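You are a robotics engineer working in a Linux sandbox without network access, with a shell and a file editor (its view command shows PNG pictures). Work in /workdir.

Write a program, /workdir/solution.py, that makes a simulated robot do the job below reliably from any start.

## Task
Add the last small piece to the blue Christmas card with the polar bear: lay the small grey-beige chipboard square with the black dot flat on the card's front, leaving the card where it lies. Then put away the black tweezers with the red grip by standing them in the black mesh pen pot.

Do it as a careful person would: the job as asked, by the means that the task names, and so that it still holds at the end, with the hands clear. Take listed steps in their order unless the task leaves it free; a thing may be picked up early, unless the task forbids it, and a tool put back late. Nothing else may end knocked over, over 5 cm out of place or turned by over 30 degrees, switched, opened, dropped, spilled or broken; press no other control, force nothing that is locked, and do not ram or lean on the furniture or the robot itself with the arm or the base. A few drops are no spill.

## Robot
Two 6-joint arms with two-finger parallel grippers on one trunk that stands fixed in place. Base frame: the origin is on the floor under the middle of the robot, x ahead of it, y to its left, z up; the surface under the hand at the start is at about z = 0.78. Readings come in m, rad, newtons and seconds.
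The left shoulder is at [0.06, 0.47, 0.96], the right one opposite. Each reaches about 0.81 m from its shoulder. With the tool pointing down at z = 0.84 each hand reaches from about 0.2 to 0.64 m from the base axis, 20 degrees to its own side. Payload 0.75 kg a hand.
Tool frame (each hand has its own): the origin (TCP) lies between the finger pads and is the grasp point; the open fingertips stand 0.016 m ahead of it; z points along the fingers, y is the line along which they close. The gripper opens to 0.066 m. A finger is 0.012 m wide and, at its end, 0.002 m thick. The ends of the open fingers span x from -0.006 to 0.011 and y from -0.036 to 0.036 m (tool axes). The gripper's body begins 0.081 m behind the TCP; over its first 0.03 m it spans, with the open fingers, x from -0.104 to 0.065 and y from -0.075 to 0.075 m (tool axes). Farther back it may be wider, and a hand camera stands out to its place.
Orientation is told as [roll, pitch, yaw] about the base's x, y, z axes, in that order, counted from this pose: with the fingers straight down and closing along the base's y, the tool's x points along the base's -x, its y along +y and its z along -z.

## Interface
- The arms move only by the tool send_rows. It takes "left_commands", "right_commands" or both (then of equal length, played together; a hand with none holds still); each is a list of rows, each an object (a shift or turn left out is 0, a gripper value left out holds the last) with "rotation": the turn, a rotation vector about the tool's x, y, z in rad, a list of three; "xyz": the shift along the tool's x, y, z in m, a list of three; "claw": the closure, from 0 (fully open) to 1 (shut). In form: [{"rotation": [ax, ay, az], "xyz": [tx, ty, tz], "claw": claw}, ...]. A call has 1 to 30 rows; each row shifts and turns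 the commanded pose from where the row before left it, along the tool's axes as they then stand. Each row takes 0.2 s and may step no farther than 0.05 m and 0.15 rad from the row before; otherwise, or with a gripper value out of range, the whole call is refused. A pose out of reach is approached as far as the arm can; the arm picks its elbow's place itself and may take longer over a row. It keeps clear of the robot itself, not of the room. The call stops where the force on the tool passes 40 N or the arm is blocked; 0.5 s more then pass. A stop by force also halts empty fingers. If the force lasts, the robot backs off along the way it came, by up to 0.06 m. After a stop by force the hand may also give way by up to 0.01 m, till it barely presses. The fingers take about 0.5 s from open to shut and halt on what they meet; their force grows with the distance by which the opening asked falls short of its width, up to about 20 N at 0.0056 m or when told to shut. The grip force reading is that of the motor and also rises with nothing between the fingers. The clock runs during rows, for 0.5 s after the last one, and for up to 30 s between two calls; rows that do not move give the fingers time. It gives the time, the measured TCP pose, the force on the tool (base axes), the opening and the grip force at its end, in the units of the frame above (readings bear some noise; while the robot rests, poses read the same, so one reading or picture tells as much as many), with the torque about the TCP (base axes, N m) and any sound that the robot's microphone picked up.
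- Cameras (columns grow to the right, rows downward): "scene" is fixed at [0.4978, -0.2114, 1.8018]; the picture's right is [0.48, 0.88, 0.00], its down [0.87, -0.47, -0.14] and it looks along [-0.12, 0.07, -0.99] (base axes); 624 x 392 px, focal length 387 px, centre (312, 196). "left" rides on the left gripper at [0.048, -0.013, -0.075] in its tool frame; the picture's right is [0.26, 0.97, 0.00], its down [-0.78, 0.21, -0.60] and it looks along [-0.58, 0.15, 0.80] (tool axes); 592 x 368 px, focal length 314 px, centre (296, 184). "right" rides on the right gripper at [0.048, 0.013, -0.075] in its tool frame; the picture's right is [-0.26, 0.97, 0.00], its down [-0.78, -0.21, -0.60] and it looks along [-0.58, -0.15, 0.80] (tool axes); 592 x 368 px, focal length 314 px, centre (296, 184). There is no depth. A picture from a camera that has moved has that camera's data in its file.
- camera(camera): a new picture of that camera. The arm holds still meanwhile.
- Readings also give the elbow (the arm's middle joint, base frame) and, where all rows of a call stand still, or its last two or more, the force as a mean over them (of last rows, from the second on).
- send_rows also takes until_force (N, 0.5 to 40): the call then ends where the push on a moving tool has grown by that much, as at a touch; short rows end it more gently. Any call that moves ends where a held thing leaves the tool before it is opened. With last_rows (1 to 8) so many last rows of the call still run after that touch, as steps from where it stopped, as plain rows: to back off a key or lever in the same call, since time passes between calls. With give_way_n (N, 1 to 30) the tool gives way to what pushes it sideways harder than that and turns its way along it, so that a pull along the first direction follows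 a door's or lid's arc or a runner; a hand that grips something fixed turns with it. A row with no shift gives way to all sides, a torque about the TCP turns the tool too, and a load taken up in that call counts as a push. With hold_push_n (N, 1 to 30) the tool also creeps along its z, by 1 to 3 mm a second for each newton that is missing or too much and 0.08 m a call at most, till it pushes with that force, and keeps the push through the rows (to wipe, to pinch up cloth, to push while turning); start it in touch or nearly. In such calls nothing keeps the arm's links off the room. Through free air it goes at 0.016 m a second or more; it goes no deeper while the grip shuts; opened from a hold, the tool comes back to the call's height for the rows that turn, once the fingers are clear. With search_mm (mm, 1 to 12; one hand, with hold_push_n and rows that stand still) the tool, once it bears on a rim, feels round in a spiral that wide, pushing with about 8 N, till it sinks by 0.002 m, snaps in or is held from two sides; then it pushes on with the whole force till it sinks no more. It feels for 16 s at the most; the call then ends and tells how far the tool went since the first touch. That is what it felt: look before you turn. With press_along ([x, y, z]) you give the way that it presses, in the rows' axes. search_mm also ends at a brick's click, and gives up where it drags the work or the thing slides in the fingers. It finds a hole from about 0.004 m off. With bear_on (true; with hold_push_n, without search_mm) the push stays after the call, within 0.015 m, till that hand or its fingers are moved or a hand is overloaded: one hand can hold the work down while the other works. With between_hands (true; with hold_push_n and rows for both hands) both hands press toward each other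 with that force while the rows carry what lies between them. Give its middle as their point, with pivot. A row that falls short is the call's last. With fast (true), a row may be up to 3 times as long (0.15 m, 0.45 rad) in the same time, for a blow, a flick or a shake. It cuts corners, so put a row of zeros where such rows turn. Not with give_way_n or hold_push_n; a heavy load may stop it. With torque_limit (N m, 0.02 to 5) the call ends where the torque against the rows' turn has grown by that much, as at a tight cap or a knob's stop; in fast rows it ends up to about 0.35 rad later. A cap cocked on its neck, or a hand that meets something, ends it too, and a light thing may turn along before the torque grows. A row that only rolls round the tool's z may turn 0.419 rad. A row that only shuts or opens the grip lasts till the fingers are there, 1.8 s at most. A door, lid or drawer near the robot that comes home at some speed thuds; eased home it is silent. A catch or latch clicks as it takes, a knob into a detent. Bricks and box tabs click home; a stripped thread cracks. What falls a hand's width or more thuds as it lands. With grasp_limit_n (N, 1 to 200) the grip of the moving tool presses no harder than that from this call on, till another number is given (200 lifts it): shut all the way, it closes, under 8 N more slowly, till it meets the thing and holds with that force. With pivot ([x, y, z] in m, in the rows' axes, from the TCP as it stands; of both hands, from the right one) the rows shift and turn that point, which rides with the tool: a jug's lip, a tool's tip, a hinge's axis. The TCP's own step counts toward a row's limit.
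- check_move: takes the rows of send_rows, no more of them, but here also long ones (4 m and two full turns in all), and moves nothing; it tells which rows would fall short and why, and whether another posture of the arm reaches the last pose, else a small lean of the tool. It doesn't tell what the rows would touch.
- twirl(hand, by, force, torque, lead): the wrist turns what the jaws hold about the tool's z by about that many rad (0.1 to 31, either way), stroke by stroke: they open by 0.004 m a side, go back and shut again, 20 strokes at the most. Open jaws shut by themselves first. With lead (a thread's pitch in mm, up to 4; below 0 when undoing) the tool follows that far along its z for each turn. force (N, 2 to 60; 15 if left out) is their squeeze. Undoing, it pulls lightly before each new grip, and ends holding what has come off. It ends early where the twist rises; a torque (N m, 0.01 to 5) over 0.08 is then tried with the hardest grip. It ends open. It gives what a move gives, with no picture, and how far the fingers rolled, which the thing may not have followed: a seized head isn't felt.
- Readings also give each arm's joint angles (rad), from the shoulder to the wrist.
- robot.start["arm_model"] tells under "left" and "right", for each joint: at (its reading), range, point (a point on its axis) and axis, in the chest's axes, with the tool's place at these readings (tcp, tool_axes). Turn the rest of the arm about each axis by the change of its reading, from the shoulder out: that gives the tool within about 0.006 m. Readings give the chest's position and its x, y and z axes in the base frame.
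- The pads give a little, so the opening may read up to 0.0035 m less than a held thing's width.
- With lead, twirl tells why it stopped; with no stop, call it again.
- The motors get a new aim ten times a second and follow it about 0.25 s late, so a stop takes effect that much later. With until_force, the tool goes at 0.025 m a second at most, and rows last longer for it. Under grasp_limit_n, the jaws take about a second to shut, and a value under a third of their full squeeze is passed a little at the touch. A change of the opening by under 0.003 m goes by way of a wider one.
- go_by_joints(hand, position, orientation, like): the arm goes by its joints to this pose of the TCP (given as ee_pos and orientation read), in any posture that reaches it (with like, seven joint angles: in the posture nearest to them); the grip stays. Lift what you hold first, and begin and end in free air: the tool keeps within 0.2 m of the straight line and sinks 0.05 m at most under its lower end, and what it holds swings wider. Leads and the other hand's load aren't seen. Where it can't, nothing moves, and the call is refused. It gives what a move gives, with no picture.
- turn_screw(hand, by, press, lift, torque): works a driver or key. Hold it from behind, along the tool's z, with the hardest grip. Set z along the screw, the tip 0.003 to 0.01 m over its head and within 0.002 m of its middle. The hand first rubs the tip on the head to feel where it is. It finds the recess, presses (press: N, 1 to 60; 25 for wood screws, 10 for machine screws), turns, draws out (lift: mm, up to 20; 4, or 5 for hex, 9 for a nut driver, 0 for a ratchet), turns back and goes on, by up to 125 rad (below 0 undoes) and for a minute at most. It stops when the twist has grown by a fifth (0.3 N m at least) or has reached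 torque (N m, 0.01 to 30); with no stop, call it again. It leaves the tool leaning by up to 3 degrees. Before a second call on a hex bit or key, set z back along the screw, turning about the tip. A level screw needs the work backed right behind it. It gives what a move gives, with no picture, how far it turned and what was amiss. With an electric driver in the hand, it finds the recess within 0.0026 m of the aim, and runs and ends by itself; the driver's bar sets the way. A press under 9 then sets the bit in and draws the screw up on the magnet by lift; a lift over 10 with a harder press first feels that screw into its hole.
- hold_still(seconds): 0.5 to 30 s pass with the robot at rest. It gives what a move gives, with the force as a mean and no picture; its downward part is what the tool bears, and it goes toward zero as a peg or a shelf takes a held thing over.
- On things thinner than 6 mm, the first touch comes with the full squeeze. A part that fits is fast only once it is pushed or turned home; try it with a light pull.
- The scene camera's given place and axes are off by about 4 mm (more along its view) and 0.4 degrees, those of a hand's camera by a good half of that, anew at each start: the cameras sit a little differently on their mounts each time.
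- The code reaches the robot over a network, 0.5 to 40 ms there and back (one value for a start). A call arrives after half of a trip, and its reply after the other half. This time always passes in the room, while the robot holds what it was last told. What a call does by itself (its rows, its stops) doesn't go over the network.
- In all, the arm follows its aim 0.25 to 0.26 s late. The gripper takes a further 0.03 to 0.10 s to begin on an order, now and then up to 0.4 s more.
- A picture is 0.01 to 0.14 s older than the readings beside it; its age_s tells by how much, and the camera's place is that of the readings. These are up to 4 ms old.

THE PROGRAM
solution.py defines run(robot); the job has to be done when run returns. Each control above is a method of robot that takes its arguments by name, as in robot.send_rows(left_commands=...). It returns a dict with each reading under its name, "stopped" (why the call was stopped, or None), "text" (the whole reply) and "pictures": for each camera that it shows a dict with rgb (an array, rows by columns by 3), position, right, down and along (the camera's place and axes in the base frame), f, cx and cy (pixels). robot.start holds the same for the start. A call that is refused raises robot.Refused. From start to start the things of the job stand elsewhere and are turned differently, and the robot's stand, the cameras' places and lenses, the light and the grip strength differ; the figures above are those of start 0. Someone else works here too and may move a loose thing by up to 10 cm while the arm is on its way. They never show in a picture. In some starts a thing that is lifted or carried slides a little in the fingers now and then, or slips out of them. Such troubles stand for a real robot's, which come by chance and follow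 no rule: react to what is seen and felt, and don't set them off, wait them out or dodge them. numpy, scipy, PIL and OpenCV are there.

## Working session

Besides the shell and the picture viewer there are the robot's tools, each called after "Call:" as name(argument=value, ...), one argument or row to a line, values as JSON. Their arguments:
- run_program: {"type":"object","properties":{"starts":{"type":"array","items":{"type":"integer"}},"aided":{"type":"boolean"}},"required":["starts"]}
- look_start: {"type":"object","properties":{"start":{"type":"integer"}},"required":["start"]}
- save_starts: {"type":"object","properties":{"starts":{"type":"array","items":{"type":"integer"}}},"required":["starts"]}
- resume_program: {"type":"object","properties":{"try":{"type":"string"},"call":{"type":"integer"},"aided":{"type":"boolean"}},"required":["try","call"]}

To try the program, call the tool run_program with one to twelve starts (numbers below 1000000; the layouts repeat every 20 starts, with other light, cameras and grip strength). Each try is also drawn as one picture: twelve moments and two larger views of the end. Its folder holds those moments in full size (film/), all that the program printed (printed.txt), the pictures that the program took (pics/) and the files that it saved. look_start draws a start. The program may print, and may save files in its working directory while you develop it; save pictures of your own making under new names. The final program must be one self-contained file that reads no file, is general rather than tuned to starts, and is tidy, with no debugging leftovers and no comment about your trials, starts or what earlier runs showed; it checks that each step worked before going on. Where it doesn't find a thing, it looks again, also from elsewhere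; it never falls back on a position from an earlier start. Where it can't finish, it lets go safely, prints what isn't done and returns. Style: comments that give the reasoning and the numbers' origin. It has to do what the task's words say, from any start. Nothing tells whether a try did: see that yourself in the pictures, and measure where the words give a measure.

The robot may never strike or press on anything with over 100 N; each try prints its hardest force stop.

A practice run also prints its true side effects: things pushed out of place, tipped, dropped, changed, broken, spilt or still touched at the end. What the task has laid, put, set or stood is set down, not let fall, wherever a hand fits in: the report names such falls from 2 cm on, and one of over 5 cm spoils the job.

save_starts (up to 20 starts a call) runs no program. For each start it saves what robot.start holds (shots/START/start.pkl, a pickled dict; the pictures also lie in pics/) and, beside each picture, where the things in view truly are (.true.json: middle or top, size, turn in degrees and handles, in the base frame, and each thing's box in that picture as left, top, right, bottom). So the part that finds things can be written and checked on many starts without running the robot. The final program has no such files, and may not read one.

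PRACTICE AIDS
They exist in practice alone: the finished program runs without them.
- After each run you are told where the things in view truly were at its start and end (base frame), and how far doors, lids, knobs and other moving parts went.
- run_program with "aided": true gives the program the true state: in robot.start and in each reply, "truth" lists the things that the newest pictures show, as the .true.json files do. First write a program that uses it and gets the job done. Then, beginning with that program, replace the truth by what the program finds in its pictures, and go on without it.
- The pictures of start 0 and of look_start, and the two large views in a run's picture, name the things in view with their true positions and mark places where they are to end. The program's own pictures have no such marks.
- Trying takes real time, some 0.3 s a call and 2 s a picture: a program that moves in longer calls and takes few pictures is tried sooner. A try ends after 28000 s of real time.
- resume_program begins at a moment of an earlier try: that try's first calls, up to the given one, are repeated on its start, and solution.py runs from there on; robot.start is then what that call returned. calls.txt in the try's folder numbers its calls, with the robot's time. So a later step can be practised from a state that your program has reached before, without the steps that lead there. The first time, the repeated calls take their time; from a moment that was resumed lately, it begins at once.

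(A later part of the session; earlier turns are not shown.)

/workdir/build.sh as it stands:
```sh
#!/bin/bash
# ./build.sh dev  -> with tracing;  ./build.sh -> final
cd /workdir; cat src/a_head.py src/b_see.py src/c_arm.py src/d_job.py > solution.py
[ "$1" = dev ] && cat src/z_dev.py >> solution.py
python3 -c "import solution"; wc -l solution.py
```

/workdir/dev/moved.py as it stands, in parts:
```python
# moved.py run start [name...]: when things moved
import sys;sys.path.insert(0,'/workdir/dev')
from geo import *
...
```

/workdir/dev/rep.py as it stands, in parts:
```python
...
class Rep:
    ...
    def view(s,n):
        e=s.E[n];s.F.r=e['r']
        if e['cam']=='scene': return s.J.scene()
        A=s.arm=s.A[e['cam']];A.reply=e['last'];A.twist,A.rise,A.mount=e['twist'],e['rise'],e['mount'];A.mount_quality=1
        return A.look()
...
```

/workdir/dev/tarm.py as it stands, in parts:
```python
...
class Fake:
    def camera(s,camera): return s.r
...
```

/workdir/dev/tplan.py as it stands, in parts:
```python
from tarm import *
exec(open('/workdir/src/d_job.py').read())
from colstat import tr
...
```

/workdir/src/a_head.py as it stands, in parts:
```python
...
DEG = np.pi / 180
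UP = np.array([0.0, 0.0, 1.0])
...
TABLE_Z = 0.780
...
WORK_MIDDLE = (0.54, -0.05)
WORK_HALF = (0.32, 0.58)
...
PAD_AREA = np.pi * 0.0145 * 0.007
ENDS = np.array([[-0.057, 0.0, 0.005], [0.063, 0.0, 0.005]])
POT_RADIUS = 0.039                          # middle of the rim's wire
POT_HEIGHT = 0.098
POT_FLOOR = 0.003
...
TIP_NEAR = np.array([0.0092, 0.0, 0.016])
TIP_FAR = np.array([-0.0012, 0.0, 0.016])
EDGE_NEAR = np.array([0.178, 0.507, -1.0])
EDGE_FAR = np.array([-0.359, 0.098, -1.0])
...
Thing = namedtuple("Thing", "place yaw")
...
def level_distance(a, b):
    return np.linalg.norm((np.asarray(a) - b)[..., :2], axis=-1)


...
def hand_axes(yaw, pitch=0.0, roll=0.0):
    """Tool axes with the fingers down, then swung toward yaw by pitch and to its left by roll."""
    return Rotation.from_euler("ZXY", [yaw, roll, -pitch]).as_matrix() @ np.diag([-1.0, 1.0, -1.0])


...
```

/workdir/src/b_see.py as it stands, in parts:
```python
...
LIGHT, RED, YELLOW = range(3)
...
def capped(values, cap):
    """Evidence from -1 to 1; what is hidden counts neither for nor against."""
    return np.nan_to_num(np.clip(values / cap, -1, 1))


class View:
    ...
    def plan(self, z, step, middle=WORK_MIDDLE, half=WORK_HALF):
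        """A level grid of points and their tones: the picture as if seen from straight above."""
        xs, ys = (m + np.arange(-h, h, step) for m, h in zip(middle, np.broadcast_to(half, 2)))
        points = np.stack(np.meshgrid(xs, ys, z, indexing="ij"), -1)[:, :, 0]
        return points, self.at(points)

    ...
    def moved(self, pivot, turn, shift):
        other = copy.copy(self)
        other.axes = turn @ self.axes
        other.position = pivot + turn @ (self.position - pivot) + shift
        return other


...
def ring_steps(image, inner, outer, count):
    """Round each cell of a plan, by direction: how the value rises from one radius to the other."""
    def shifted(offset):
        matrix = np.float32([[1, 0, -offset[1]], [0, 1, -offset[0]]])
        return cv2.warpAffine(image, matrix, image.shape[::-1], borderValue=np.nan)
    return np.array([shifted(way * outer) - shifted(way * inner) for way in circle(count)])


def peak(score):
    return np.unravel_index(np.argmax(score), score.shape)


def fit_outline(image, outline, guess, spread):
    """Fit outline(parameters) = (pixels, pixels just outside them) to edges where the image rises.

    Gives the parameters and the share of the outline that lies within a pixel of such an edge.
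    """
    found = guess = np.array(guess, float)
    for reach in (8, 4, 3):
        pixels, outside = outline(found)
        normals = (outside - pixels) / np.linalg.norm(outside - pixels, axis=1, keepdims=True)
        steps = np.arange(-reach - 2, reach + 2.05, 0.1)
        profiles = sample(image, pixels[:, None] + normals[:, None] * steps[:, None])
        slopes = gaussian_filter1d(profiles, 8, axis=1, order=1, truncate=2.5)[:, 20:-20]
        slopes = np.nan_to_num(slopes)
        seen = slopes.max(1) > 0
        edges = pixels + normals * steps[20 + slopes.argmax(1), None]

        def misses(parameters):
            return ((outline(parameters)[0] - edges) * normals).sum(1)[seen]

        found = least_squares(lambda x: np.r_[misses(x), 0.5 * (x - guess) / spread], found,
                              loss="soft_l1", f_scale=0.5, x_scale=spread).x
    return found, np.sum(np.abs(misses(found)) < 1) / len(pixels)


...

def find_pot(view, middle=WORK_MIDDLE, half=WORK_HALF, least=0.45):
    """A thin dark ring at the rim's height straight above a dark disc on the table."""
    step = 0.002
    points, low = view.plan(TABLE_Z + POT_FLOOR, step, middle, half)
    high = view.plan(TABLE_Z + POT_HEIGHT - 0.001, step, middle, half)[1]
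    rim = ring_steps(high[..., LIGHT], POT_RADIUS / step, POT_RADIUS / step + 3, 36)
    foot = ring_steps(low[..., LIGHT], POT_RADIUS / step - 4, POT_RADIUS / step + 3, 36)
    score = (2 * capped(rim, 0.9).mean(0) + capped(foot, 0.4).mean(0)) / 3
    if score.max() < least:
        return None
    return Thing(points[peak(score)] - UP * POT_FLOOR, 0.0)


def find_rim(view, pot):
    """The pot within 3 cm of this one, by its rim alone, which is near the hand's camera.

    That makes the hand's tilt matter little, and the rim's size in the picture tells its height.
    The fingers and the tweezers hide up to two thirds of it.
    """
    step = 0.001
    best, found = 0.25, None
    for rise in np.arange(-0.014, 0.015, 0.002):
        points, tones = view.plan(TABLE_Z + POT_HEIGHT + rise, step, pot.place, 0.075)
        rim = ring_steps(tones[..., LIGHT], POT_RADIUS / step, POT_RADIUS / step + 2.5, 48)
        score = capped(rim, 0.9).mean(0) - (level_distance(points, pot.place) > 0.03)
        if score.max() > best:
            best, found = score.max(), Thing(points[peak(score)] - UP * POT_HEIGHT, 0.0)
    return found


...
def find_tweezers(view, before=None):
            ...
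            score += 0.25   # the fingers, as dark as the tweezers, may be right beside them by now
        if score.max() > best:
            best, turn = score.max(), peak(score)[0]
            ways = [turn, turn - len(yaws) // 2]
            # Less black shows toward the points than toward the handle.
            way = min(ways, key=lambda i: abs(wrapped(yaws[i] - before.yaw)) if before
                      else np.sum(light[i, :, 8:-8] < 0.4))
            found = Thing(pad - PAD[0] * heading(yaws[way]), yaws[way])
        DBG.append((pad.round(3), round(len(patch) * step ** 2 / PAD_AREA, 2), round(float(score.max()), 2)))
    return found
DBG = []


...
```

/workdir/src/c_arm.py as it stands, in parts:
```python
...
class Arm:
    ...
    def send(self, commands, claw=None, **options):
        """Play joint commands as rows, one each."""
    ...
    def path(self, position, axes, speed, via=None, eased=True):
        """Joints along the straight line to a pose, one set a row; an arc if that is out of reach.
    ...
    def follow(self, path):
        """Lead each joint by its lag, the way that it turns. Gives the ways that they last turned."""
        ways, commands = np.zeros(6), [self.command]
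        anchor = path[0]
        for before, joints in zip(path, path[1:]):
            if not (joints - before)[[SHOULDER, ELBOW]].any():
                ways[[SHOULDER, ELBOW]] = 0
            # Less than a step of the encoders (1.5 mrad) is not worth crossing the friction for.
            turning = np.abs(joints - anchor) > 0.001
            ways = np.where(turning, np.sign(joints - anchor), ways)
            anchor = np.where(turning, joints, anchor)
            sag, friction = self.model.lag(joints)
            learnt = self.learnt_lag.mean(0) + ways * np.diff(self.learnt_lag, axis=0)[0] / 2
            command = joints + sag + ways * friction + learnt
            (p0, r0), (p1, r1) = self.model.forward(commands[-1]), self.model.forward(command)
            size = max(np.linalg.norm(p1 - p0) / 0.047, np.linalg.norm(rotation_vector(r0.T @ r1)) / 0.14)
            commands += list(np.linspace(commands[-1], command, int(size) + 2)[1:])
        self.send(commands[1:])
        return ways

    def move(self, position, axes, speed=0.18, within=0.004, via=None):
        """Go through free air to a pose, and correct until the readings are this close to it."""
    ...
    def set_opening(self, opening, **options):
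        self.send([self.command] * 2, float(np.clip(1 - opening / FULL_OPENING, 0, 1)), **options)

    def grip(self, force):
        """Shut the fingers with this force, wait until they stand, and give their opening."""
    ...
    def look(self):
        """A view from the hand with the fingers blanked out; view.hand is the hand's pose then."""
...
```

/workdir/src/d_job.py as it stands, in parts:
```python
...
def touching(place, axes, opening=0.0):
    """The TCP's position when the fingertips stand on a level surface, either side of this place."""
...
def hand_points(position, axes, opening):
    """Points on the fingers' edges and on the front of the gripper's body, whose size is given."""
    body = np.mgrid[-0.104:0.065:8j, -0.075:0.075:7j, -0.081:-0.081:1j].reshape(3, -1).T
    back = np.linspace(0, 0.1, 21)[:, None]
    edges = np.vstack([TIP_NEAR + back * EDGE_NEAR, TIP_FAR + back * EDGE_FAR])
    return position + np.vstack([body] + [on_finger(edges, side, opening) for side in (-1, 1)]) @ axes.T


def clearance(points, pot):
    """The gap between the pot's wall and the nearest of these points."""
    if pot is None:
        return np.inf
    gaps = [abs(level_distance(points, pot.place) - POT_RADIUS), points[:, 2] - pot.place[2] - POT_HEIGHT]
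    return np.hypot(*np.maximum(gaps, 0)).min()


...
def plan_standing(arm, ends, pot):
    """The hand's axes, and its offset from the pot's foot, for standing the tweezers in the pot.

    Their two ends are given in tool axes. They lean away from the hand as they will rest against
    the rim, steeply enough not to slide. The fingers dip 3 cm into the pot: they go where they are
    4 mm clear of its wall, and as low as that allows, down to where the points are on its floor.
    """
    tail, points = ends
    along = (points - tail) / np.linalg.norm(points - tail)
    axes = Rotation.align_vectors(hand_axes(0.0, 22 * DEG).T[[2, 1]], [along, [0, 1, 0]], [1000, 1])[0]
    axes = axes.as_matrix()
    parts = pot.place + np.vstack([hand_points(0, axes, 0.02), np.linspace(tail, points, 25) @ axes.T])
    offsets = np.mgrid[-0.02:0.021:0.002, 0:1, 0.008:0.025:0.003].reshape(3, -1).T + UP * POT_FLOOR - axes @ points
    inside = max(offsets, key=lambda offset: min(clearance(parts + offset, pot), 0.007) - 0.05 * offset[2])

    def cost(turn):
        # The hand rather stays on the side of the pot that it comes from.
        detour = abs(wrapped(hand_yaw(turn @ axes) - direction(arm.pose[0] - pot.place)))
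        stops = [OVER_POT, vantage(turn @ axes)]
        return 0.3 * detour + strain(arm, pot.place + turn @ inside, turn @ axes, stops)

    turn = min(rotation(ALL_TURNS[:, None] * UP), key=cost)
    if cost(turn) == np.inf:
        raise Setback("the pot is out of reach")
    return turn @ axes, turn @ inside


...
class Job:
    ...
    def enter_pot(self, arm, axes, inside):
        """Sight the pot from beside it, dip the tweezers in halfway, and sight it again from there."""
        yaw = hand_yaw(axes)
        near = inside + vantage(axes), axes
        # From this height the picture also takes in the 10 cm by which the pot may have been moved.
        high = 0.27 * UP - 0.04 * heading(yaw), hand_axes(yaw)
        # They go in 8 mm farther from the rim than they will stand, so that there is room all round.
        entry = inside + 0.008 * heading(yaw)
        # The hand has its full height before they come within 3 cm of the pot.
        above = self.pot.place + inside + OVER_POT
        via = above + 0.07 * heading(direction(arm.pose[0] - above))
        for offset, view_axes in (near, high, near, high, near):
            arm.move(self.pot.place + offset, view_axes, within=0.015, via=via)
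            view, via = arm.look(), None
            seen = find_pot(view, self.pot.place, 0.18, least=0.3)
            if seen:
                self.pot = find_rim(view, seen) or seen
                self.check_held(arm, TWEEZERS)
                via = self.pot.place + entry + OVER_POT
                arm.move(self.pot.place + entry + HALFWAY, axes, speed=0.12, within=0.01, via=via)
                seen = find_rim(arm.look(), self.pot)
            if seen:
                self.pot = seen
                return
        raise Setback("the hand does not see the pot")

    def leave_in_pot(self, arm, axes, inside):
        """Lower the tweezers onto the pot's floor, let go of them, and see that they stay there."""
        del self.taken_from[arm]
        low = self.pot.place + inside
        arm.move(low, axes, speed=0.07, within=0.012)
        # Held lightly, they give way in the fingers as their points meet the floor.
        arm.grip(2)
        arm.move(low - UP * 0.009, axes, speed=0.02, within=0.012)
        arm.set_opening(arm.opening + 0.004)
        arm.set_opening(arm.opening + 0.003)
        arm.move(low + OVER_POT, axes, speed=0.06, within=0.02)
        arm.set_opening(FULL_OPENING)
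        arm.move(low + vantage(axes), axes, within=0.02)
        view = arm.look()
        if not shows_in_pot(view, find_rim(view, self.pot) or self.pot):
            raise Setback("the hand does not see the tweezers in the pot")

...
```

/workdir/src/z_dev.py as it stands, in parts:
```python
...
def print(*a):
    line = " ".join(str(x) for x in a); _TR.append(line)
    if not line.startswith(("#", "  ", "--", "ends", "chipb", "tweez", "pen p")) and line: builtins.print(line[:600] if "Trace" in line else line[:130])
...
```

View /tmp/a.png

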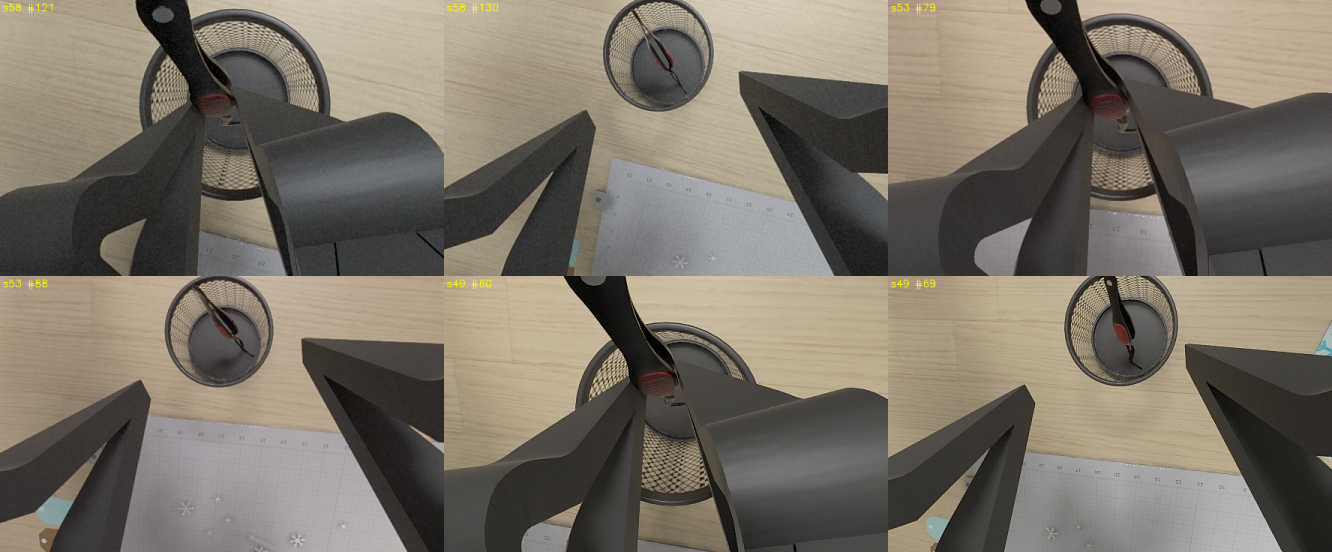

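```bash
cd /workdir && python3 - <<'E'
import sys
sys.path.insert(0,'/workdir/dev'); from sub import sub
sub('c_arm.py',[('''        ways, commands = np.zeros(6), [self.command]
        anchor = path[0]
''','''        ways, last_ways, commands = np.zeros(6), np.zeros(6), [self.command]
        anchor = path[0]
'''),
('''            anchor = np.where(turning, joints, anchor)
''','''            anchor, last_ways = np.where(turning, joints, anchor), np.where(turning, ways, last_ways)
'''),
('''        self.send(commands[1:])
        return ways
''','''        self.send(commands[1:])
        return last_ways
''')])
sub('b_see.py',[('''def find_pot(view, middle=WORK_MIDDLE, half=WORK_HALF, least=0.45):
    """A thin dark ring at the rim's height straight above a dark disc on the table."""
    step = 0.002
    points, low = view.plan(TABLE_Z + POT_FLOOR, step, middle, half)
    high = view.plan(TABLE_Z + POT_HEIGHT - 0.001, step, middle, half)[1]
''','''def find_pot(view):
    """A thin dark ring at the rim's height straight above a dark disc on the table."""
    step = 0.002
    points, low = view.plan(TABLE_Z + POT_FLOOR, step)
    high = view.plan(TABLE_Z + POT_HEIGHT - 0.001, step)[1]
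'''),
('''    if score.max() < least:
        return None
    return Thing(points[peak(score)] - UP * POT_FLOOR, 0.0)
''','''    if score.max() < 0.45:
        return None
    return Thing(points[peak(score)] - UP * POT_FLOOR, 0.0)
'''),
('''def find_rim(view, pot):
    """The pot within 3 cm of this one, by its rim alone, which is near the hand's camera.

    That makes the hand's tilt matter little, and the rim's size in the picture tells its height.
    The fingers and the tweezers hide up to two thirds of it.
    """
    step = 0.001
    best, found = 0.25, None
    for rise in np.arange(-0.014, 0.015, 0.002):
        points, tones = view.plan(TABLE_Z + POT_HEIGHT + rise, step, pot.place, 0.075)
        rim = ring_steps(tones[..., LIGHT], POT_RADIUS / step, POT_RADIUS / step + 2.5, 48)
        score = capped(rim, 0.9).mean(0) - (level_distance(points, pot.place) > 0.03)
''','''def find_rim(view, pot, reach):
    """The pot within this reach of where it was, by its rim alone, which is near the hand's camera.

    That makes the hand's tilt matter little, and the rim's size in the picture tells its height.
    The fingers and the tweezers hide up to two thirds of it. Other dark edges can pass for a
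    quarter of a rim, so it takes more than that to believe that the pot has been moved.
    """
    step = 0.001
    best, found = 0.23, None
    for rise in np.arange(-0.014, 0.015, 0.002):
        points, tones = view.plan(TABLE_Z + POT_HEIGHT + rise, step, pot.place, POT_RADIUS + reach)
        rim = ring_steps(tones[..., LIGHT], POT_RADIUS / step, POT_RADIUS / step + 2.5, 48)
        score = capped(rim, 0.9).mean(0) - 0.08 * (level_distance(points, pot.place) > 0.025)
'''),
('''        DBG.append((pad.round(3), round(len(patch) * step ** 2 / PAD_AREA, 2), round(float(score.max()), 2)))
    return found
DBG = []
''','''    return found
''')])
sub('d_job.py',[('''    edges = np.vstack([TIP_NEAR + back * EDGE_NEAR, TIP_FAR + back * EDGE_FAR])
''','''    # The fingers' far side, which the camera cannot see, is taken to flare like the near one.
    edges = np.vstack([TIP_NEAR + back * EDGE_NEAR, TIP_FAR + back * [EDGE_FAR[0], *EDGE_NEAR[1:]]])
'''),
('''    offsets = np.mgrid[-0.02:0.021:0.002, 0:1, 0.008:0.025:0.003].reshape(3, -1).T + UP * POT_FLOOR - axes @ points
    inside = max(offsets, key=lambda offset: min(clearance(parts + offset, pot), 0.007) - 0.05 * offset[2])
''','''    spots = np.mgrid[-0.02:0.021:0.002, 0:1, 0.006:0.023:0.002].reshape(3, -1).T + UP * POT_FLOOR
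    inside = max(spots - axes @ points,
                 key=lambda offset: min(clearance(parts + offset, pot), 0.003) - 0.05 * offset[2])
'''),
('''            view, via = arm.look(), None
            seen = find_pot(view, self.pot.place, 0.18, least=0.3)
            if seen:
                self.pot = find_rim(view, seen) or seen
''','''            seen, via = find_rim(arm.look(), self.pot, 0.12), None
            if seen:
                self.pot = seen
'''),
('seen = find_rim(arm.look(), self.pot)\n','seen = find_rim(arm.look(), self.pot, 0.03)\n'),
('''        # Held lightly, they give way in the fingers as their points meet the floor.
        arm.grip(2)
        arm.move(low - UP * 0.009, axes, speed=0.02, within=0.012)
        arm.set_opening(arm.opening + 0.004)
        arm.set_opening(arm.opening + 0.003)
''','''        arm.set_opening(arm.opening + 0.007)
'''),
('find_rim(view, self.pot) or self.pot','find_rim(view, self.pot, 0.03) or self.pot')])
E
./build.sh dev; cd dev; python3 tplan.py | head -12
```

```text
1326 solution.py
0 r 10 el 1.19 1.73 0 0.3 | r (68, 42, -8) [1.07 0.84] 0.1 (15, -26, 0) [0.5 0.5 1.6 0.1 1.5 0.2] [-2. -1. 13.] 3 0.1
1 l 10 el 1.69 1.18 0 0.2 | r (68, 42, -8) [1.07 0.84] 0.1 (15, -26, 0) [0.5 0.4 1.8 0.1 1.4 0.2] [-2. -1. 13.] 3 0.1
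2 l 10 el 1.76 1.11 0 0.2 | r (68, 42, -8) [1.07 0.83] 0.1 (30, -26, 0) [ 0.3  0.3  1.9 -0.1  1.4 -0.1] [-2. -1. 13.] 3 0.1
3 r 20 el 1.02 1.64 0 0.2 | r (68, 42, -8) [1.07 0.84] 0.0 (15, -26, 0) [0.5 0.3 1.9 0.1 1.4 0.2] [-2. -1. 13.] 3 0.0
4 l 0 el 1.65 1.05 0 0.1 | r (68, 42, -8) [1.07 0.84] 0.0 (30, -26, 0) [ 0.4  0.5  1.6 -0.1  1.5 -0.1] [-2. -1. 13.] 3 0.0
5 l 28 el 2.20 1.16 0 0.2 | r (68, 42, -8) [1.07 0.84] 0.0 (-15, -26, 0) [0.4 0.6 1.4 0.3 1.5 0.6] [-2.  1. 13.] 3 0.0
6 l 10 el 2.01 1.03 0 0.1 | r (68, 42, -8) [1.07 0.84] 0.0 (30, -26, 0) [ 0.3  0.5  1.6 -0.1  1.5 -0.2] [-2. -1. 13.] 3 0.1
7 l 28 el 1.90 1.02 0 0.2 | r (68, 42, -12) [1.11 0.76] 0.0 (15, -26, 0) [0.6 0.4 1.8 0.1 1.4 0.3] [-2. -1. 13.] 3 0.1
8 r 28 el 0.76 1.99 0 0.2 | r (68, 42, -8) [1.07 0.83] 0.1 (45, -26, 0) [ 0.5  0.6  1.4 -0.1  1.6 -0.3] [-1. -1. 13.] 3 0.1
9 l 10 el 2.00 1.19 0 0.2 | r (68, 42, -8) [1.07 0.84] 0.1 (15, -26, 0) [0.6 0.4 1.7 0.2 1.4 0.3] [-2. -1. 13.] 3 0.1
10 l 0 el 1.95 1.29 0 0.2 | r (68, 42, -12) [1.11 0.76] 0.0 (30, -26, 0) [ 0.3  0.5  1.6 -0.1  1.5 -0.2] [-2. -1. 13.] 3 0.1
11 l 0 el 1.81 1.21 0 0.2 | r (68, 42, -8) [1.07 0.84] 0.1 (15, -26, 0) [0.6 0.5 1.5 0.1 1.5 0.3] [-2. -1. 13.] 3 0.1
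```

```bash
cd /workdir/dev && cat > tlean.py <<'E'
from tplan import *
pot=Thing(np.array([.4,-.3,.78]),0)
ax=hand_axes(0,42*DEG,-8*DEG);pos=touching(np.zeros(3),ax,.026);tail,points=(ENDS-pos)@ax
along=(points-tail)/np.linalg.norm(points-tail)
for lean in (5,10,14,18,22,26,30,34):
    axes = Rotation.align_vectors(hand_axes(0.0, lean * DEG).T[[2, 1]], [along, [0, 1, 0]], [1000, 1])[0].as_matrix()
    F=pot.place+hand_points(0,axes,.021);T=pot.place+np.linspace(tail,points,25)@axes.T
    o=[]
    for z in (.004,.008,.012,.016):
        f=lambda x:min(clearance(F+[x,0,z+POT_FLOOR]-axes@points,pot),clearance(T+[x,0,z+POT_FLOOR]-axes@points,pot)-.004)
        x=max(np.arange(-.03,.03,.001),key=f);o.append('z%d x%.0f c%.1f tcp%.3f'%(z*1e3,x*1e3,f(x)*1e3,.783+z-(axes@points)[2]))
    print(lean,*o,sep=' | ')
E
python3 tlean.py
```

```text
5 | z4 x4 c2.5 tcp0.856 | z8 x4 c2.5 tcp0.860 | z12 x4 c2.5 tcp0.864 | z16 x23 c2.5 tcp0.868
10 | z4 x10 c2.4 tcp0.856 | z8 x10 c2.4 tcp0.860 | z12 x10 c2.4 tcp0.864 | z16 x-13 c2.9 tcp0.868
14 | z4 x27 c2.3 tcp0.857 | z8 x27 c2.3 tcp0.861 | z12 x27 c2.3 tcp0.865 | z16 x-10 c4.6 tcp0.869
18 | z4 x14 c2.2 tcp0.856 | z8 x14 c2.2 tcp0.860 | z12 x-2 c3.0 tcp0.864 | z16 x-4 c4.9 tcp0.868
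22 | z4 x13 c2.1 tcp0.856 | z8 x13 c2.1 tcp0.860 | z12 x3 c3.5 tcp0.864 | z16 x4 c5.5 tcp0.868
26 | z4 x25 c2.0 tcp0.855 | z8 x25 c2.0 tcp0.859 | z12 x10 c3.2 tcp0.863 | z16 x11 c5.9 tcp0.867
30 | z4 x24 c1.6 tcp0.854 | z8 x18 c1.8 tcp0.858 | z12 x17 c2.9 tcp0.862 | z16 x18 c5.9 tcp0.866
34 | z4 x29 c1.0 tcp0.852 | z8 x29 c1.0 tcp0.856 | z12 x25 c2.1 tcp0.860 | z16 x25 c5.0 tcp0.864
```

```bash
cd /workdir && python3 - <<'E'
import sys
sys.path.insert(0,'/workdir/dev'); from sub import sub
sub('d_job.py',[('''    Their two ends are given in tool axes. They lean away from the hand as they will rest against
    the rim, steeply enough not to slide. The fingers dip 3 cm into the pot: they go where they are
    4 mm clear of its wall, and as low as that allows, down to where the points are on its floor.
''','''    Their two ends are given in tool axes. They lean away from the hand, toward the side of the rim
    that they will rest on. The flaring fingers go as deep as they fit with 4 mm to spare, about
    3 cm, which brings the points to 1 cm from the pot's floor.
'''),
('''    parts = pot.place + np.vstack([hand_points(0, axes, 0.02), np.linspace(tail, points, 25) @ axes.T])
    spots = np.mgrid[-0.02:0.021:0.002, 0:1, 0.006:0.023:0.002].reshape(3, -1).T + UP * POT_FLOOR
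    inside = max(spots - axes @ points,
                 key=lambda offset: min(clearance(parts + offset, pot), 0.003) - 0.05 * offset[2])
''','''    # The tweezers' back, which faces the rim, is 4 mm from their middle line.
    back = np.linspace(tail, points, 25) @ axes.T - [0.004, 0, 0]
    parts = pot.place + np.vstack([hand_points(0, axes, 0.021), back])
    spots = np.mgrid[-0.02:0.021:0.001, 0:1, 0.005:0.022:0.002].reshape(3, -1).T + UP * POT_FLOOR
    inside = max(spots - axes @ points,
                 key=lambda offset: min(clearance(parts + offset, pot), 0.004) - 0.05 * offset[2])
''')])
E
./build.sh dev; cd dev; python3 tplan.py | head -3
```

```text
1328 solution.py
0 r 10 el 1.19 1.73 0 0.1 | r (68, 42, -8) [1.07 0.84] 0.0 (15, -26, 0) [0.5 0.5 1.5 0.1 1.5 0.2] [ 1.  0. 18.] 6 0.0
1 l 10 el 1.69 1.18 0 0.1 | r (68, 42, -8) [1.07 0.84] 0.0 (15, -26, 0) [0.5 0.4 1.8 0.1 1.4 0.2] [ 1.  0. 18.] 6 0.0
2 l 10 el 1.76 1.11 0 0.1 | r (68, 42, -8) [1.07 0.83] 0.0 (30, -26, 0) [ 0.3  0.3  1.9 -0.1  1.4 -0.1] [ 1.  0. 18.] 6 0.0
```

Call:
run_program(
  starts=[51,60,61,62,63,64,65,67,68,70],
  aided=true,
)

```text
start 51: the program ran to its end; ended at 119 s after 68 calls; force stops 0; side effects: none; picture: runs/015_start51/film.png
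truly, at the start (base frame, m): chipboard square middle [0.371, 0.196, 0.781], turned 51.0 degrees; tweezers middle [0.688, -0.189, 0.791], turned -99.0 degrees; pen pot middle [0.385, -0.243, 0.829], turned -127.0 degrees; ribbon bow middle [0.399, -0.023, 0.783], turned to -4.5 degrees (shut -9.0, open 60.0); ribbon bow middle [0.382, 0.003, 0.786], turned to -0.0 degrees (shut -4.0, open 60.0); card front middle [0.377, 0.033, 0.782], turned to -0.0 degrees (shut 0.0, open 172.0); wax pick middle [0.587, 0.013, 0.79], turned 99.0 degrees; feathery paper snowflake middle [0.637, -0.182, 0.786], turned -72.0 degrees; pick cap middle [0.641, -0.23, 0.791], turned 69.0 degrees; pointed paper snowflake middle [0.608, -0.33, 0.786], turned -82.0 degrees; pointed paper snowflake middle [0.661, -0.228, 0.786], turned -70.0 degrees
truly, at the end (base frame, m): chipboard square middle [0.363, 0.043, 0.785], turned 15.0 degrees; tweezers middle [0.376, -0.238, 0.831], turned -130.0 degrees; pen pot middle [0.385, -0.242, 0.829], turned -126.0 degrees; tweezer grip middle [0.378, -0.242, 0.839], turned to -0.0 degrees (shut 0.0, open 4.0); card offcut middle [0.525, 0.594, 0.784], turned -95.0 degrees; card offcut middle [0.525, 0.618, 0.784], turned -91.0 degrees; scrap tray middle [0.525, 0.63, 0.792], turned -90.0 degrees; card offcut middle [0.525, 0.642, 0.784], turned -87.0 degrees; card offcut middle [0.525, 0.666, 0.784], turned -83.0 degrees
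truly, parts that move: ribbon bow turns from -9 (shut) to 60 (open) degrees: -4.5 at the start, -4.5 to -4.5 on the way, -4.5 at the end; ribbon bow turns from -4 (shut) to 60 (open) degrees: -0 at the start, -0 to -0 on the way, -0 at the end; card front turns from 0 (shut) to 172 (open) degrees: -0 at the start, -0 to -0 on the way, -0 at the end; tweezer grip turns from 0 (shut) to 4 (open) degrees: -0 at the start, -0 to 0.6 on the way, -0 at the end; ribbon bow turns from -4 (shut) to 60 (open) degrees: -2 at the start, -2 to -2 on the way, -2 at the end; ribbon bow turns from -9 (shut) to 60 (open) degrees: -3.7 at the start, -4.5 to -3.7 on the way, -4.5 at the end; ribbon bow turns from -9 (shut) to 60 (open) degrees: -3.9 at the start, -3.9 to -3.9 on the way, -3.9 at the end; ribbon bow turns from -4 (shut) to 60 (open) degrees: -0.2 at the start, -0.2 to -0.2 on the way, -0.2 at the end

start 60: the program ran to its end; ended at 157 s after 83 calls; force stops 0; side effects: none; picture: runs/015_start60/film.png
truly, at the start (base frame, m): chipboard square middle [0.379, -0.01, 0.781], turned 29.0 degrees; tweezers middle [0.688, -0.189, 0.791], turned -99.0 degrees; pen pot middle [0.4, -0.276, 0.829], turned -44.0 degrees; card offcut middle [0.525, 0.594, 0.784], turned -95.0 degrees; card offcut middle [0.525, 0.618, 0.784], turned -91.0 degrees; scrap tray middle [0.525, 0.63, 0.792], turned -90.0 degrees; card offcut middle [0.525, 0.642, 0.784], turned -87.0 degrees; ribbon bow middle [0.379, -0.196, 0.783], turned to -4.5 degrees (shut -9.0, open 60.0); ribbon bow middle [0.371, -0.167, 0.786], turned to -0.0 degrees (shut -4.0, open 60.0); card front middle [0.374, -0.136, 0.782], turned to -0.0 degrees (shut 0.0, open 172.0); card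 panel middle [0.61, 0.71, 0.78], turned -93.0 degrees
truly, at the end (base frame, m): chipboard square middle [0.363, -0.121, 0.785], turned 88.0 degrees; tweezers middle [0.312, -0.3, 0.831], turned -129.0 degrees; pen pot middle [0.321, -0.304, 0.829], turned -37.0 degrees; tweezer grip middle [0.314, -0.306, 0.838], turned to -0.0 degrees (shut 0.0, open 4.0); card offcut middle [0.525, 0.594, 0.784], turned -95.0 degrees; card offcut middle [0.525, 0.618, 0.784], turned -91.0 degrees; scrap tray middle [0.525, 0.63, 0.792], turned -90.0 degrees; card offcut middle [0.525, 0.642, 0.784], turned -87.0 degrees
truly, parts that move: ribbon bow turns from -9 (shut) to 60 (open) degrees: -4.5 at the start, -4.5 to -4 on the way, -4 at the end; ribbon bow turns from -4 (shut) to 60 (open) degrees: -0 at the start, -0 to -0 on the way, 0 at the end; card front turns from 0 (shut) to 172 (open) degrees: -0 at the start, -0 to -0 on the way, -0 at the end; tweezer grip turns from 0 (shut) to 4 (open) degrees: -0 at the start, -0 to 0.3 on the way, -0 at the end; sequin box lid turns from 0 (shut) to 150 (open) degrees: -0 at the start, -0 to -0 on the way, -0 at the end; ribbon bow turns from -4 (shut) to 60 (open) degrees: 0.1 at the start, 0.1 to 0.1 on the way, 0.1 at the end; ribbon bow turns from -9 (shut) to 60 (open) degrees: -4 at the start, -4 to -4 on the way, -4 at the end; ribbon bow turns from -9 (shut) to 60 (open) degrees: -4.5 at the start, -4.5 to -4.5 on the way, -4.5 at the end
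Setback: two pictures of the table do not agree
Setback: two pictures of the table do not agree

start 61: the program ran to its end; ended at 111 s after 63 calls; force stops 0; side effects: none; picture: runs/015_start61/film.png
truly, at the start (base frame, m): chipboard square middle [0.404, 0.144, 0.781], turned -39.0 degrees; tweezers middle [0.688, -0.189, 0.791], turned -99.0 degrees; pen pot middle [0.355, -0.306, 0.829], turned 70.0 degrees; card front middle [0.394, 0.001, 0.782], turned to -0.0 degrees (shut 0.0, open 172.0); ribbon bow middle [0.41, -0.025, 0.786], turned to -0.0 degrees (shut -4.0, open 60.0); ribbon bow middle [0.436, -0.042, 0.783], turned to -4.5 degrees (shut -9.0, open 60.0); wax pick middle [0.587, 0.013, 0.79], turned 99.0 degrees
truly, at the end (base frame, m): chipboard square middle [0.375, 0.003, 0.785], turned -54.0 degrees; christmas card middle [0.395, 0.002, 0.78], turned 125.0 degrees; tweezers middle [0.339, -0.316, 0.839], turned -150.0 degrees; pen pot middle [0.358, -0.309, 0.829], turned 69.0 degrees; tweezer grip middle [0.342, -0.316, 0.847], turned to -0.0 degrees (shut 0.0, open 4.0)
truly, parts that move: card front turns from 0 (shut) to 172 (open) degrees: -0 at the start, -0 to -0 on the way, -0 at the end; ribbon bow turns from -4 (shut) to 60 (open) degrees: -0 at the start, -0 to 0.9 on the way, 0.9 at the end; ribbon bow turns from -9 (shut) to 60 (open) degrees: -4.5 at the start, -4.5 to -4.4 on the way, -4.5 at the end; tweezer grip turns from 0 (shut) to 4 (open) degrees: -0 at the start, -0 to -0 on the way, -0 at the end; sequin box lid turns from 0 (shut) to 150 (open) degrees: -0 at the start, -0 to -0 on the way, -0 at the end

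start 62: the program ran to its end; ended at 118 s after 65 calls; force stops 0; side effects: none; picture: runs/015_start62/film.png
truly, at the start (base frame, m): chipboard square middle [0.391, 0.155, 0.781], turned 160.0 degrees; tweezers middle [0.688, -0.189, 0.791], turned -99.0 degrees; pen pot middle [0.365, -0.376, 0.829], turned -160.0 degrees; ribbon bow middle [0.366, -0.008, 0.786], turned to -0.0 degrees (shut -4.0, open 60.0); ribbon bow middle [0.341, -0.025, 0.783], turned to -4.5 degrees (shut -9.0, open 60.0); card front middle [0.396, -0.002, 0.782], turned to -0.0 degrees (shut 0.0, open 172.0); wax pick middle [0.587, 0.013, 0.79], turned 99.0 degrees
truly, at the end (base frame, m): chipboard square middle [0.405, 0.015, 0.785], turned 104.0 degrees; tweezers middle [0.357, -0.376, 0.831], turned -117.0 degrees; pen pot middle [0.365, -0.376, 0.829], turned -160.0 degrees; tweezer grip middle [0.36, -0.38, 0.838], turned to -0.0 degrees (shut 0.0, open 4.0)
truly, parts that move: ribbon bow turns from -4 (shut) to 60 (open) degrees: -0 at the start, -0 to 3 on the way, 1 at the end; ribbon bow turns from -9 (shut) to 60 (open) degrees: -4.5 at the start, -4.5 to -4.2 on the way, -4.5 at the end; card front turns from 0 (shut) to 172 (open) degrees: -0 at the start, -0 to -0 on the way, -0 at the end; tweezer grip turns from 0 (shut) to 4 (open) degrees: -0 at the start, -0 to -0 on the way, -0 at the end; sequin box lid turns from 0 (shut) to 150 (open) degrees: -0 at the start, -0 to -0 on the way, -0 at the end

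start 63: the program ran to its end; ended at 121 s after 65 calls; force stops 0; side effects: none; picture: runs/015_start63/film.png
truly, at the start (base frame, m): chipboard square middle [0.383, 0.049, 0.781], turned -1.0 degrees; tweezers middle [0.688, -0.189, 0.791], turned -99.0 degrees; pen pot middle [0.321, -0.287, 0.829], turned -111.0 degrees; card front middle [0.388, -0.069, 0.782], turned to -0.0 degrees (shut 0.0, open 172.0); ribbon bow middle [0.419, -0.066, 0.786], turned to -0.0 degrees (shut -4.0, open 60.0); ribbon bow middle [0.446, -0.051, 0.783], turned to -4.5 degrees (shut -9.0, open 60.0); wax pick middle [0.587, 0.013, 0.79], turned 99.0 degrees
truly, at the end (base frame, m): chipboard square middle [0.378, -0.091, 0.785], turned 6.0 degrees; tweezers middle [0.295, -0.294, 0.842], turned -147.0 degrees; pen pot middle [0.321, -0.287, 0.829], turned -111.0 degrees; tweezer grip middle [0.298, -0.296, 0.85], turned to -0.0 degrees (shut 0.0, open 4.0); card offcut middle [0.525, 0.594, 0.784], turned -95.0 degrees; card offcut middle [0.525, 0.618, 0.784], turned -91.0 degrees; scrap tray middle [0.525, 0.63, 0.792], turned -90.0 degrees; card offcut middle [0.525, 0.642, 0.784], turned -87.0 degrees; card offcut middle [0.525, 0.666, 0.784], turned -83.0 degrees
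truly, parts that move: card front turns from 0 (shut) to 172 (open) degrees: -0 at the start, -0 to -0 on the way, -0 at the end; ribbon bow turns from -4 (shut) to 60 (open) degrees: -0 at the start, -0 to 0.1 on the way, 0.1 at the end; ribbon bow turns from -9 (shut) to 60 (open) degrees: -4.5 at the start, -4.5 to -4.1 on the way, -4.5 at the end; ribbon bow turns from -4 (shut) to 60 (open) degrees: -0 at the start, -0 to -0 on the way, -0 at the end; tweezer grip turns from 0 (shut) to 4 (open) degrees: -0 at the start, -0 to -0 on the way, -0 at the end; sequin box lid turns from 0 (shut) to 150 (open) degrees: -0 at the start, -0 to -0 on the way, -0 at the end

start 64: the program ran to its end; ended at 588 s after 294 calls; force stops 0; side effects: none; picture: runs/015_start64/film.png
truly, at the start (base frame, m): chipboard square middle [0.397, 0.176, 0.781], turned -56.0 degrees; tweezers middle [0.688, -0.189, 0.791], turned -99.0 degrees; pen pot middle [0.422, -0.325, 0.829], turned -126.0 degrees; card front middle [0.393, 0.021, 0.782], turned to -0.0 degrees (shut 0.0, open 172.0); ribbon bow middle [0.406, -0.007, 0.786], turned to -0.0 degrees (shut -4.0, open 60.0); ribbon bow middle [0.428, -0.028, 0.783], turned to -4.5 degrees (shut -9.0, open 60.0); pointed paper snowflake middle [0.608, -0.33, 0.786], turned -82.0 degrees; pick cap middle [0.641, -0.229, 0.791], turned 69.0 degrees; wax pick middle [0.587, 0.013, 0.79], turned 99.0 degrees; feathery paper snowflake middle [0.637, -0.182, 0.786], turned -72.0 degrees; pointed paper snowflake middle [0.661, -0.228, 0.786], turned -70.0 degrees; tweezer grip middle [0.686, -0.196, 0.796], turned to -0.0 degrees (shut 0.0, open 4.0)
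truly, at the end (base frame, m): chipboard square middle [0.375, 0.026, 0.785], turned -63.0 degrees; tweezers middle [0.716, -0.189, 0.79], turned -121.0 degrees; pen pot middle [0.422, -0.325, 0.829], turned -126.0 degrees
truly, parts that move: card front turns from 0 (shut) to 172 (open) degrees: -0 at the start, -0 to -0 on the way, -0 at the end; ribbon bow turns from -4 (shut) to 60 (open) degrees: -0 at the start, -0 to -0 on the way, -0 at the end; ribbon bow turns from -9 (shut) to 60 (open) degrees: -4.5 at the start, -4.5 to -4.3 on the way, -4.5 at the end; tweezer grip turns from 0 (shut) to 4 (open) degrees: -0 at the start, -0 to 0.4 on the way, -0 at the end; sequin box lid turns from 0 (shut) to 150 (open) degrees: -0 at the start, -0 to -0 on the way, -0 at the end; ribbon bow turns from -4 (shut) to 60 (open) degrees: -0.2 at the start, -0.2 to -0.1 on the way, -0.1 at the end; ribbon bow turns from -9 (shut) to 60 (open) degrees: -4.5 at the start, -4.5 to -4.5 on the way, -4.5 at the end
Setback: the right hand cannot reach [ 0.49  -0.328  0.98 ]
Setback: no camera shows the tweezers
Setback: the right hand cannot reach [ 0.49  -0.327  0.98 ]
Setback: the right hand cannot reach [ 0.489 -0.326  0.979]
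Setback: no camera shows the tweezers
Setback: the right hand cannot reach [ 0.489 -0.325  0.98 ]
Setback: the right hand cannot reach [ 0.488 -0.324  0.98 ]
Setback: the right hand cannot reach [ 0.49  -0.323  0.979]
Not done: the tweezers are not seen in the pot. The square is on the card.

start 65: the program ran to its end; ended at 630 s after 319 calls; force stops 0; side effects: star was pushed out of place; tweezers is still touched; tweezers leaf is still touched; picture: runs/015_start65/film.png
truly, at the start (base frame, m): chipboard square middle [0.388, 0.221, 0.781], turned 165.0 degrees; tweezers middle [0.688, -0.189, 0.791], turned -99.0 degrees; pen pot middle [0.441, -0.239, 0.829], turned -70.0 degrees; ribbon bow middle [0.347, -0.086, 0.783], turned to -4.5 degrees (shut -9.0, open 60.0); ribbon bow middle [0.372, -0.069, 0.786], turned to -0.0 degrees (shut -4.0, open 60.0); card front middle [0.402, -0.063, 0.782], turned to -0.0 degrees (shut 0.0, open 172.0); pointed paper snowflake middle [0.608, -0.33, 0.786], turned -82.0 degrees; pick cap middle [0.641, -0.23, 0.791], turned 69.0 degrees; feathery paper snowflake middle [0.637, -0.182, 0.786], turned -72.0 degrees; wax pick middle [0.587, 0.013, 0.79], turned 99.0 degrees; pointed paper snowflake middle [0.661, -0.228, 0.786], turned -70.0 degrees; tweezer grip middle [0.686, -0.196, 0.796], turned to -0.0 degrees (shut 0.0, open 4.0); glue bottle middle [0.73, -0.219, 0.811], turned 0.0 degrees
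truly, at the end (base frame, m): chipboard square middle [0.413, -0.052, 0.785], turned 103.0 degrees; tweezers middle [0.621, -0.302, 0.858], turned -128.0 degrees; pen pot middle [0.441, -0.239, 0.829], turned -70.0 degrees; tweezer grip middle [0.619, -0.303, 0.867], turned to 0.0 degrees (shut 0.0, open 4.0); paper star middle [0.64, -0.298, 0.786], turned -60.0 degrees; paper star middle [0.618, -0.275, 0.786], turned -85.0 degrees; paper star middle [0.59, -0.29, 0.786], turned -73.0 degrees; pointed paper snowflake middle [0.608, -0.33, 0.786], turned -82.0 degrees; pick cap middle [0.641, -0.23, 0.791], turned 69.0 degrees; pointed paper snowflake middle [0.661, -0.228, 0.786], turned -70.0 degrees; feathery paper snowflake middle [0.637, -0.182, 0.786], turned -72.0 degrees; glue bottle middle [0.749, -0.223, 0.812], turned 172.0 degrees; paper star middle [0.578, -0.162, 0.786], turned 91.0 degrees; nozzle cap middle [0.759, -0.152, 0.812], turned 172.0 degrees; sequin box lid middle [0.8, -0.184, 0.796], turned to -0.0 degrees (shut 0.0, open 150.0); sequin box middle [0.801, -0.184, 0.791], turned -88.0 degrees
truly, parts that move: ribbon bow turns from -9 (shut) to 60 (open) degrees: -4.5 at the start, -4.5 to -3.9 on the way, -4.5 at the end; ribbon bow turns from -4 (shut) to 60 (open) degrees: -0 at the start, -0.1 to 0.9 on the way, 0.9 at the end; card front turns from 0 (shut) to 172 (open) degrees: -0 at the start, -0 to -0 on the way, -0 at the end; tweezer grip turns from 0 (shut) to 4 (open) degrees: -0 at the start, -0 to 0.1 on the way, 0 at the end; sequin box lid turns from 0 (shut) to 150 (open) degrees: -0 at the start, -0 to -0 on the way, -0 at the end
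Setback: the right hand cannot reach [ 0.504 -0.263  0.98 ]
Setback: the right hand cannot reach [ 0.505 -0.262  0.978]
Setback: the right hand cannot reach [ 0.504 -0.262  0.978]
Setback: the right hand cannot reach [ 0.504 -0.261  0.979]
Setback: the right hand cannot reach [ 0.504 -0.264  0.979]
Setback: no camera shows the tweezers
Setback: the right hand cannot reach [ 0.504 -0.261  0.979]
Setback: the right hand cannot reach [ 0.504 -0.259  0.979]
Not done: the tweezers are not seen in the pot. The square is on the card.

start 67: the program ran to its end; ended at 165 s after 94 calls; force stops 0; side effects: none; picture: runs/015_start67/film.png
truly, at the start (base frame, m): chipboard square middle [0.41, 0.149, 0.781], turned -99.0 degrees; tweezers middle [0.688, -0.139, 0.791], turned -99.0 degrees; pen pot middle [0.324, -0.271, 0.829], turned -122.0 degrees; ribbon bow middle [0.355, -0.04, 0.783], turned to -4.5 degrees (shut -9.0, open 60.0); ribbon bow middle [0.385, -0.04, 0.786], turned to -0.0 degrees (shut -4.0, open 60.0); card front middle [0.413, -0.053, 0.782], turned to -0.0 degrees (shut 0.0, open 172.0); wax pick middle [0.587, 0.063, 0.79], turned 99.0 degrees
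truly, at the end (base frame, m): chipboard square middle [0.429, -0.049, 0.785], turned -112.0 degrees; tweezers middle [0.3, -0.281, 0.841], turned -139.0 degrees; pen pot middle [0.324, -0.271, 0.829], turned -122.0 degrees; tweezer grip middle [0.302, -0.286, 0.848], turned to -0.0 degrees (shut 0.0, open 4.0); card offcut middle [0.525, 0.644, 0.784], turned -95.0 degrees; scrap tray middle [0.525, 0.68, 0.792], turned -90.0 degrees
truly, parts that move: ribbon bow turns from -9 (shut) to 60 (open) degrees: -4.5 at the start, -4.7 to -4.2 on the way, -4.7 at the end; ribbon bow turns from -4 (shut) to 60 (open) degrees: -0 at the start, -3.3 to -0 on the way, -3.3 at the end; card front turns from 0 (shut) to 172 (open) degrees: -0 at the start, -0 to -0 on the way, -0 at the end; tweezer grip turns from 0 (shut) to 4 (open) degrees: -0 at the start, -0 to 1 on the way, -0 at the end; sequin box lid turns from 0 (shut) to 150 (open) degrees: -0 at the start, -0 to -0 on the way, -0 at the end; ribbon bow turns from -4 (shut) to 60 (open) degrees: -3.3 at the start, -3.3 to -3 on the way, -3.3 at the end
Setback: stopped in row 14 (left hand): the held thing left the tool; the commanded pose is now the measured one

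start 68: the program ran to its end; ended at 671 s after 337 calls; force stops 0; side effects: none; picture: runs/015_start68/film.png
truly, at the start (base frame, m): chipboard square middle [0.402, 0.107, 0.781], turned 41.0 degrees; tweezers middle [0.688, -0.189, 0.791], turned -99.0 degrees; pen pot middle [0.449, -0.304, 0.829], turned -33.0 degrees; ribbon bow middle [0.432, -0.081, 0.783], turned to -4.5 degrees (shut -9.0, open 60.0); ribbon bow middle [0.422, -0.11, 0.786], turned to -0.0 degrees (shut -4.0, open 60.0); card front middle [0.401, -0.133, 0.782], turned to -0.0 degrees (shut 0.0, open 172.0); wax pick middle [0.587, 0.013, 0.79], turned 99.0 degrees
truly, at the end (base frame, m): chipboard square middle [0.4, -0.149, 0.785], turned 35.0 degrees; tweezers middle [0.706, -0.19, 0.79], turned -113.0 degrees; pen pot middle [0.449, -0.304, 0.829], turned -33.0 degrees
truly, parts that move: ribbon bow turns from -9 (shut) to 60 (open) degrees: -4.5 at the start, -4.5 to -4.3 on the way, -4.3 at the end; ribbon bow turns from -4 (shut) to 60 (open) degrees: -0 at the start, -0 to 2.2 on the way, 1 at the end; card front turns from 0 (shut) to 172 (open) degrees: -0 at the start, -0 to -0 on the way, -0 at the end; tweezer grip turns from 0 (shut) to 4 (open) degrees: -0 at the start, -0 to 1.5 on the way, -0 at the end; sequin box lid turns from 0 (shut) to 150 (open) degrees: -0 at the start, -0 to -0 on the way, -0 at the end; ribbon bow turns from -9 (shut) to 60 (open) degrees: -4.4 at the start, -4.5 to -4.4 on the way, -4.5 at the end; ribbon bow turns from -4 (shut) to 60 (open) degrees: 1 at the start, 1 to 1 on the way, 1 at the end
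Setback: the right hand cannot reach [ 0.498 -0.301  0.981]
Setback: the right hand cannot reach [ 0.499 -0.302  0.979]
Setback: the right hand cannot reach [ 0.498 -0.3    0.981]
Setback: the right hand cannot reach [ 0.499 -0.302  0.978]
Setback: two pictures of the table do not agree
Setback: the right hand cannot reach [ 0.5   -0.302  0.98 ]
Setback: the right hand cannot reach [ 0.501 -0.301  0.979]
Setback: the right hand cannot reach [ 0.499 -0.3    0.978]
Not done: the tweezers are not seen in the pot. The square is on the card.

start 70: the program ran to its end; ended at 554 s after 295 calls; force stops 0; side effects: none; picture: runs/015_start70/film.png
truly, at the start (base frame, m): chipboard square middle [0.378, 0.258, 0.781], turned 107.0 degrees; tweezers middle [0.688, -0.139, 0.791], turned -99.0 degrees; pen pot middle [0.428, -0.351, 0.829], turned -8.0 degrees; ribbon bow middle [0.357, 0.107, 0.786], turned to -0.0 degrees (shut -4.0, open 60.0); ribbon bow middle [0.331, 0.125, 0.783], turned to -4.5 degrees (shut -9.0, open 60.0); card front middle [0.373, 0.081, 0.782], turned to -0.0 degrees (shut 0.0, open 172.0); pointed paper snowflake middle [0.608, -0.28, 0.786], turned -82.0 degrees; pick cap middle [0.641, -0.179, 0.791], turned 69.0 degrees; wax pick middle [0.587, 0.063, 0.79], turned 99.0 degrees; feathery paper snowflake middle [0.637, -0.132, 0.786], turned -72.0 degrees; pointed paper snowflake middle [0.661, -0.178, 0.786], turned -70.0 degrees; tweezer grip middle [0.686, -0.146, 0.796], turned to -0.0 degrees (shut 0.0, open 4.0)
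truly, at the end (base frame, m): chipboard square middle [0.393, 0.077, 0.785], turned 126.0 degrees; tweezers middle [0.701, -0.138, 0.79], turned -126.0 degrees; pen pot middle [0.428, -0.351, 0.829], turned -8.0 degrees
truly, parts that move: ribbon bow turns from -4 (shut) to 60 (open) degrees: -0 at the start, -0 to -0 on the way, -0 at the end; ribbon bow turns from -9 (shut) to 60 (open) degrees: -4.5 at the start, -4.5 to -4.5 on the way, -4.5 at the end; card front turns from 0 (shut) to 172 (open) degrees: -0 at the start, -0 to -0 on the way, -0 at the end; tweezer grip turns from 0 (shut) to 4 (open) degrees: -0 at the start, -0 to 1.7 on the way, -0 at the end; sequin box lid turns from 0 (shut) to 150 (open) degrees: -0 at the start, -0 to -0 on the way, -0 at the end; ribbon bow turns from -4 (shut) to 60 (open) degrees: 0 at the start, 0 to 0.1 on the way, 0.1 at the end; ribbon bow turns from -9 (shut) to 60 (open) degrees: -4.3 at the start, -4.5 to -4.3 on the way, -4.5 at the end; ribbon bow turns from -9 (shut) to 60 (open) degrees: -4.5 at the start, -4.5 to -4.5 on the way, -4.5 at the end
Setback: the right hand cannot reach [ 0.495 -0.324  0.981]
Setback: no camera shows the pot
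Setback: the right hand cannot reach [ 0.492 -0.322  0.979]
Setback: no camera shows the pot
Setback: the right hand cannot reach [ 0.491 -0.32   0.981]
Setback: no camera shows the pot
Setback: the right hand cannot reach [ 0.49  -0.317  0.979]
Setback: no camera shows the pot
Not done: the tweezers are not seen in the pot. The square is on the card.
```

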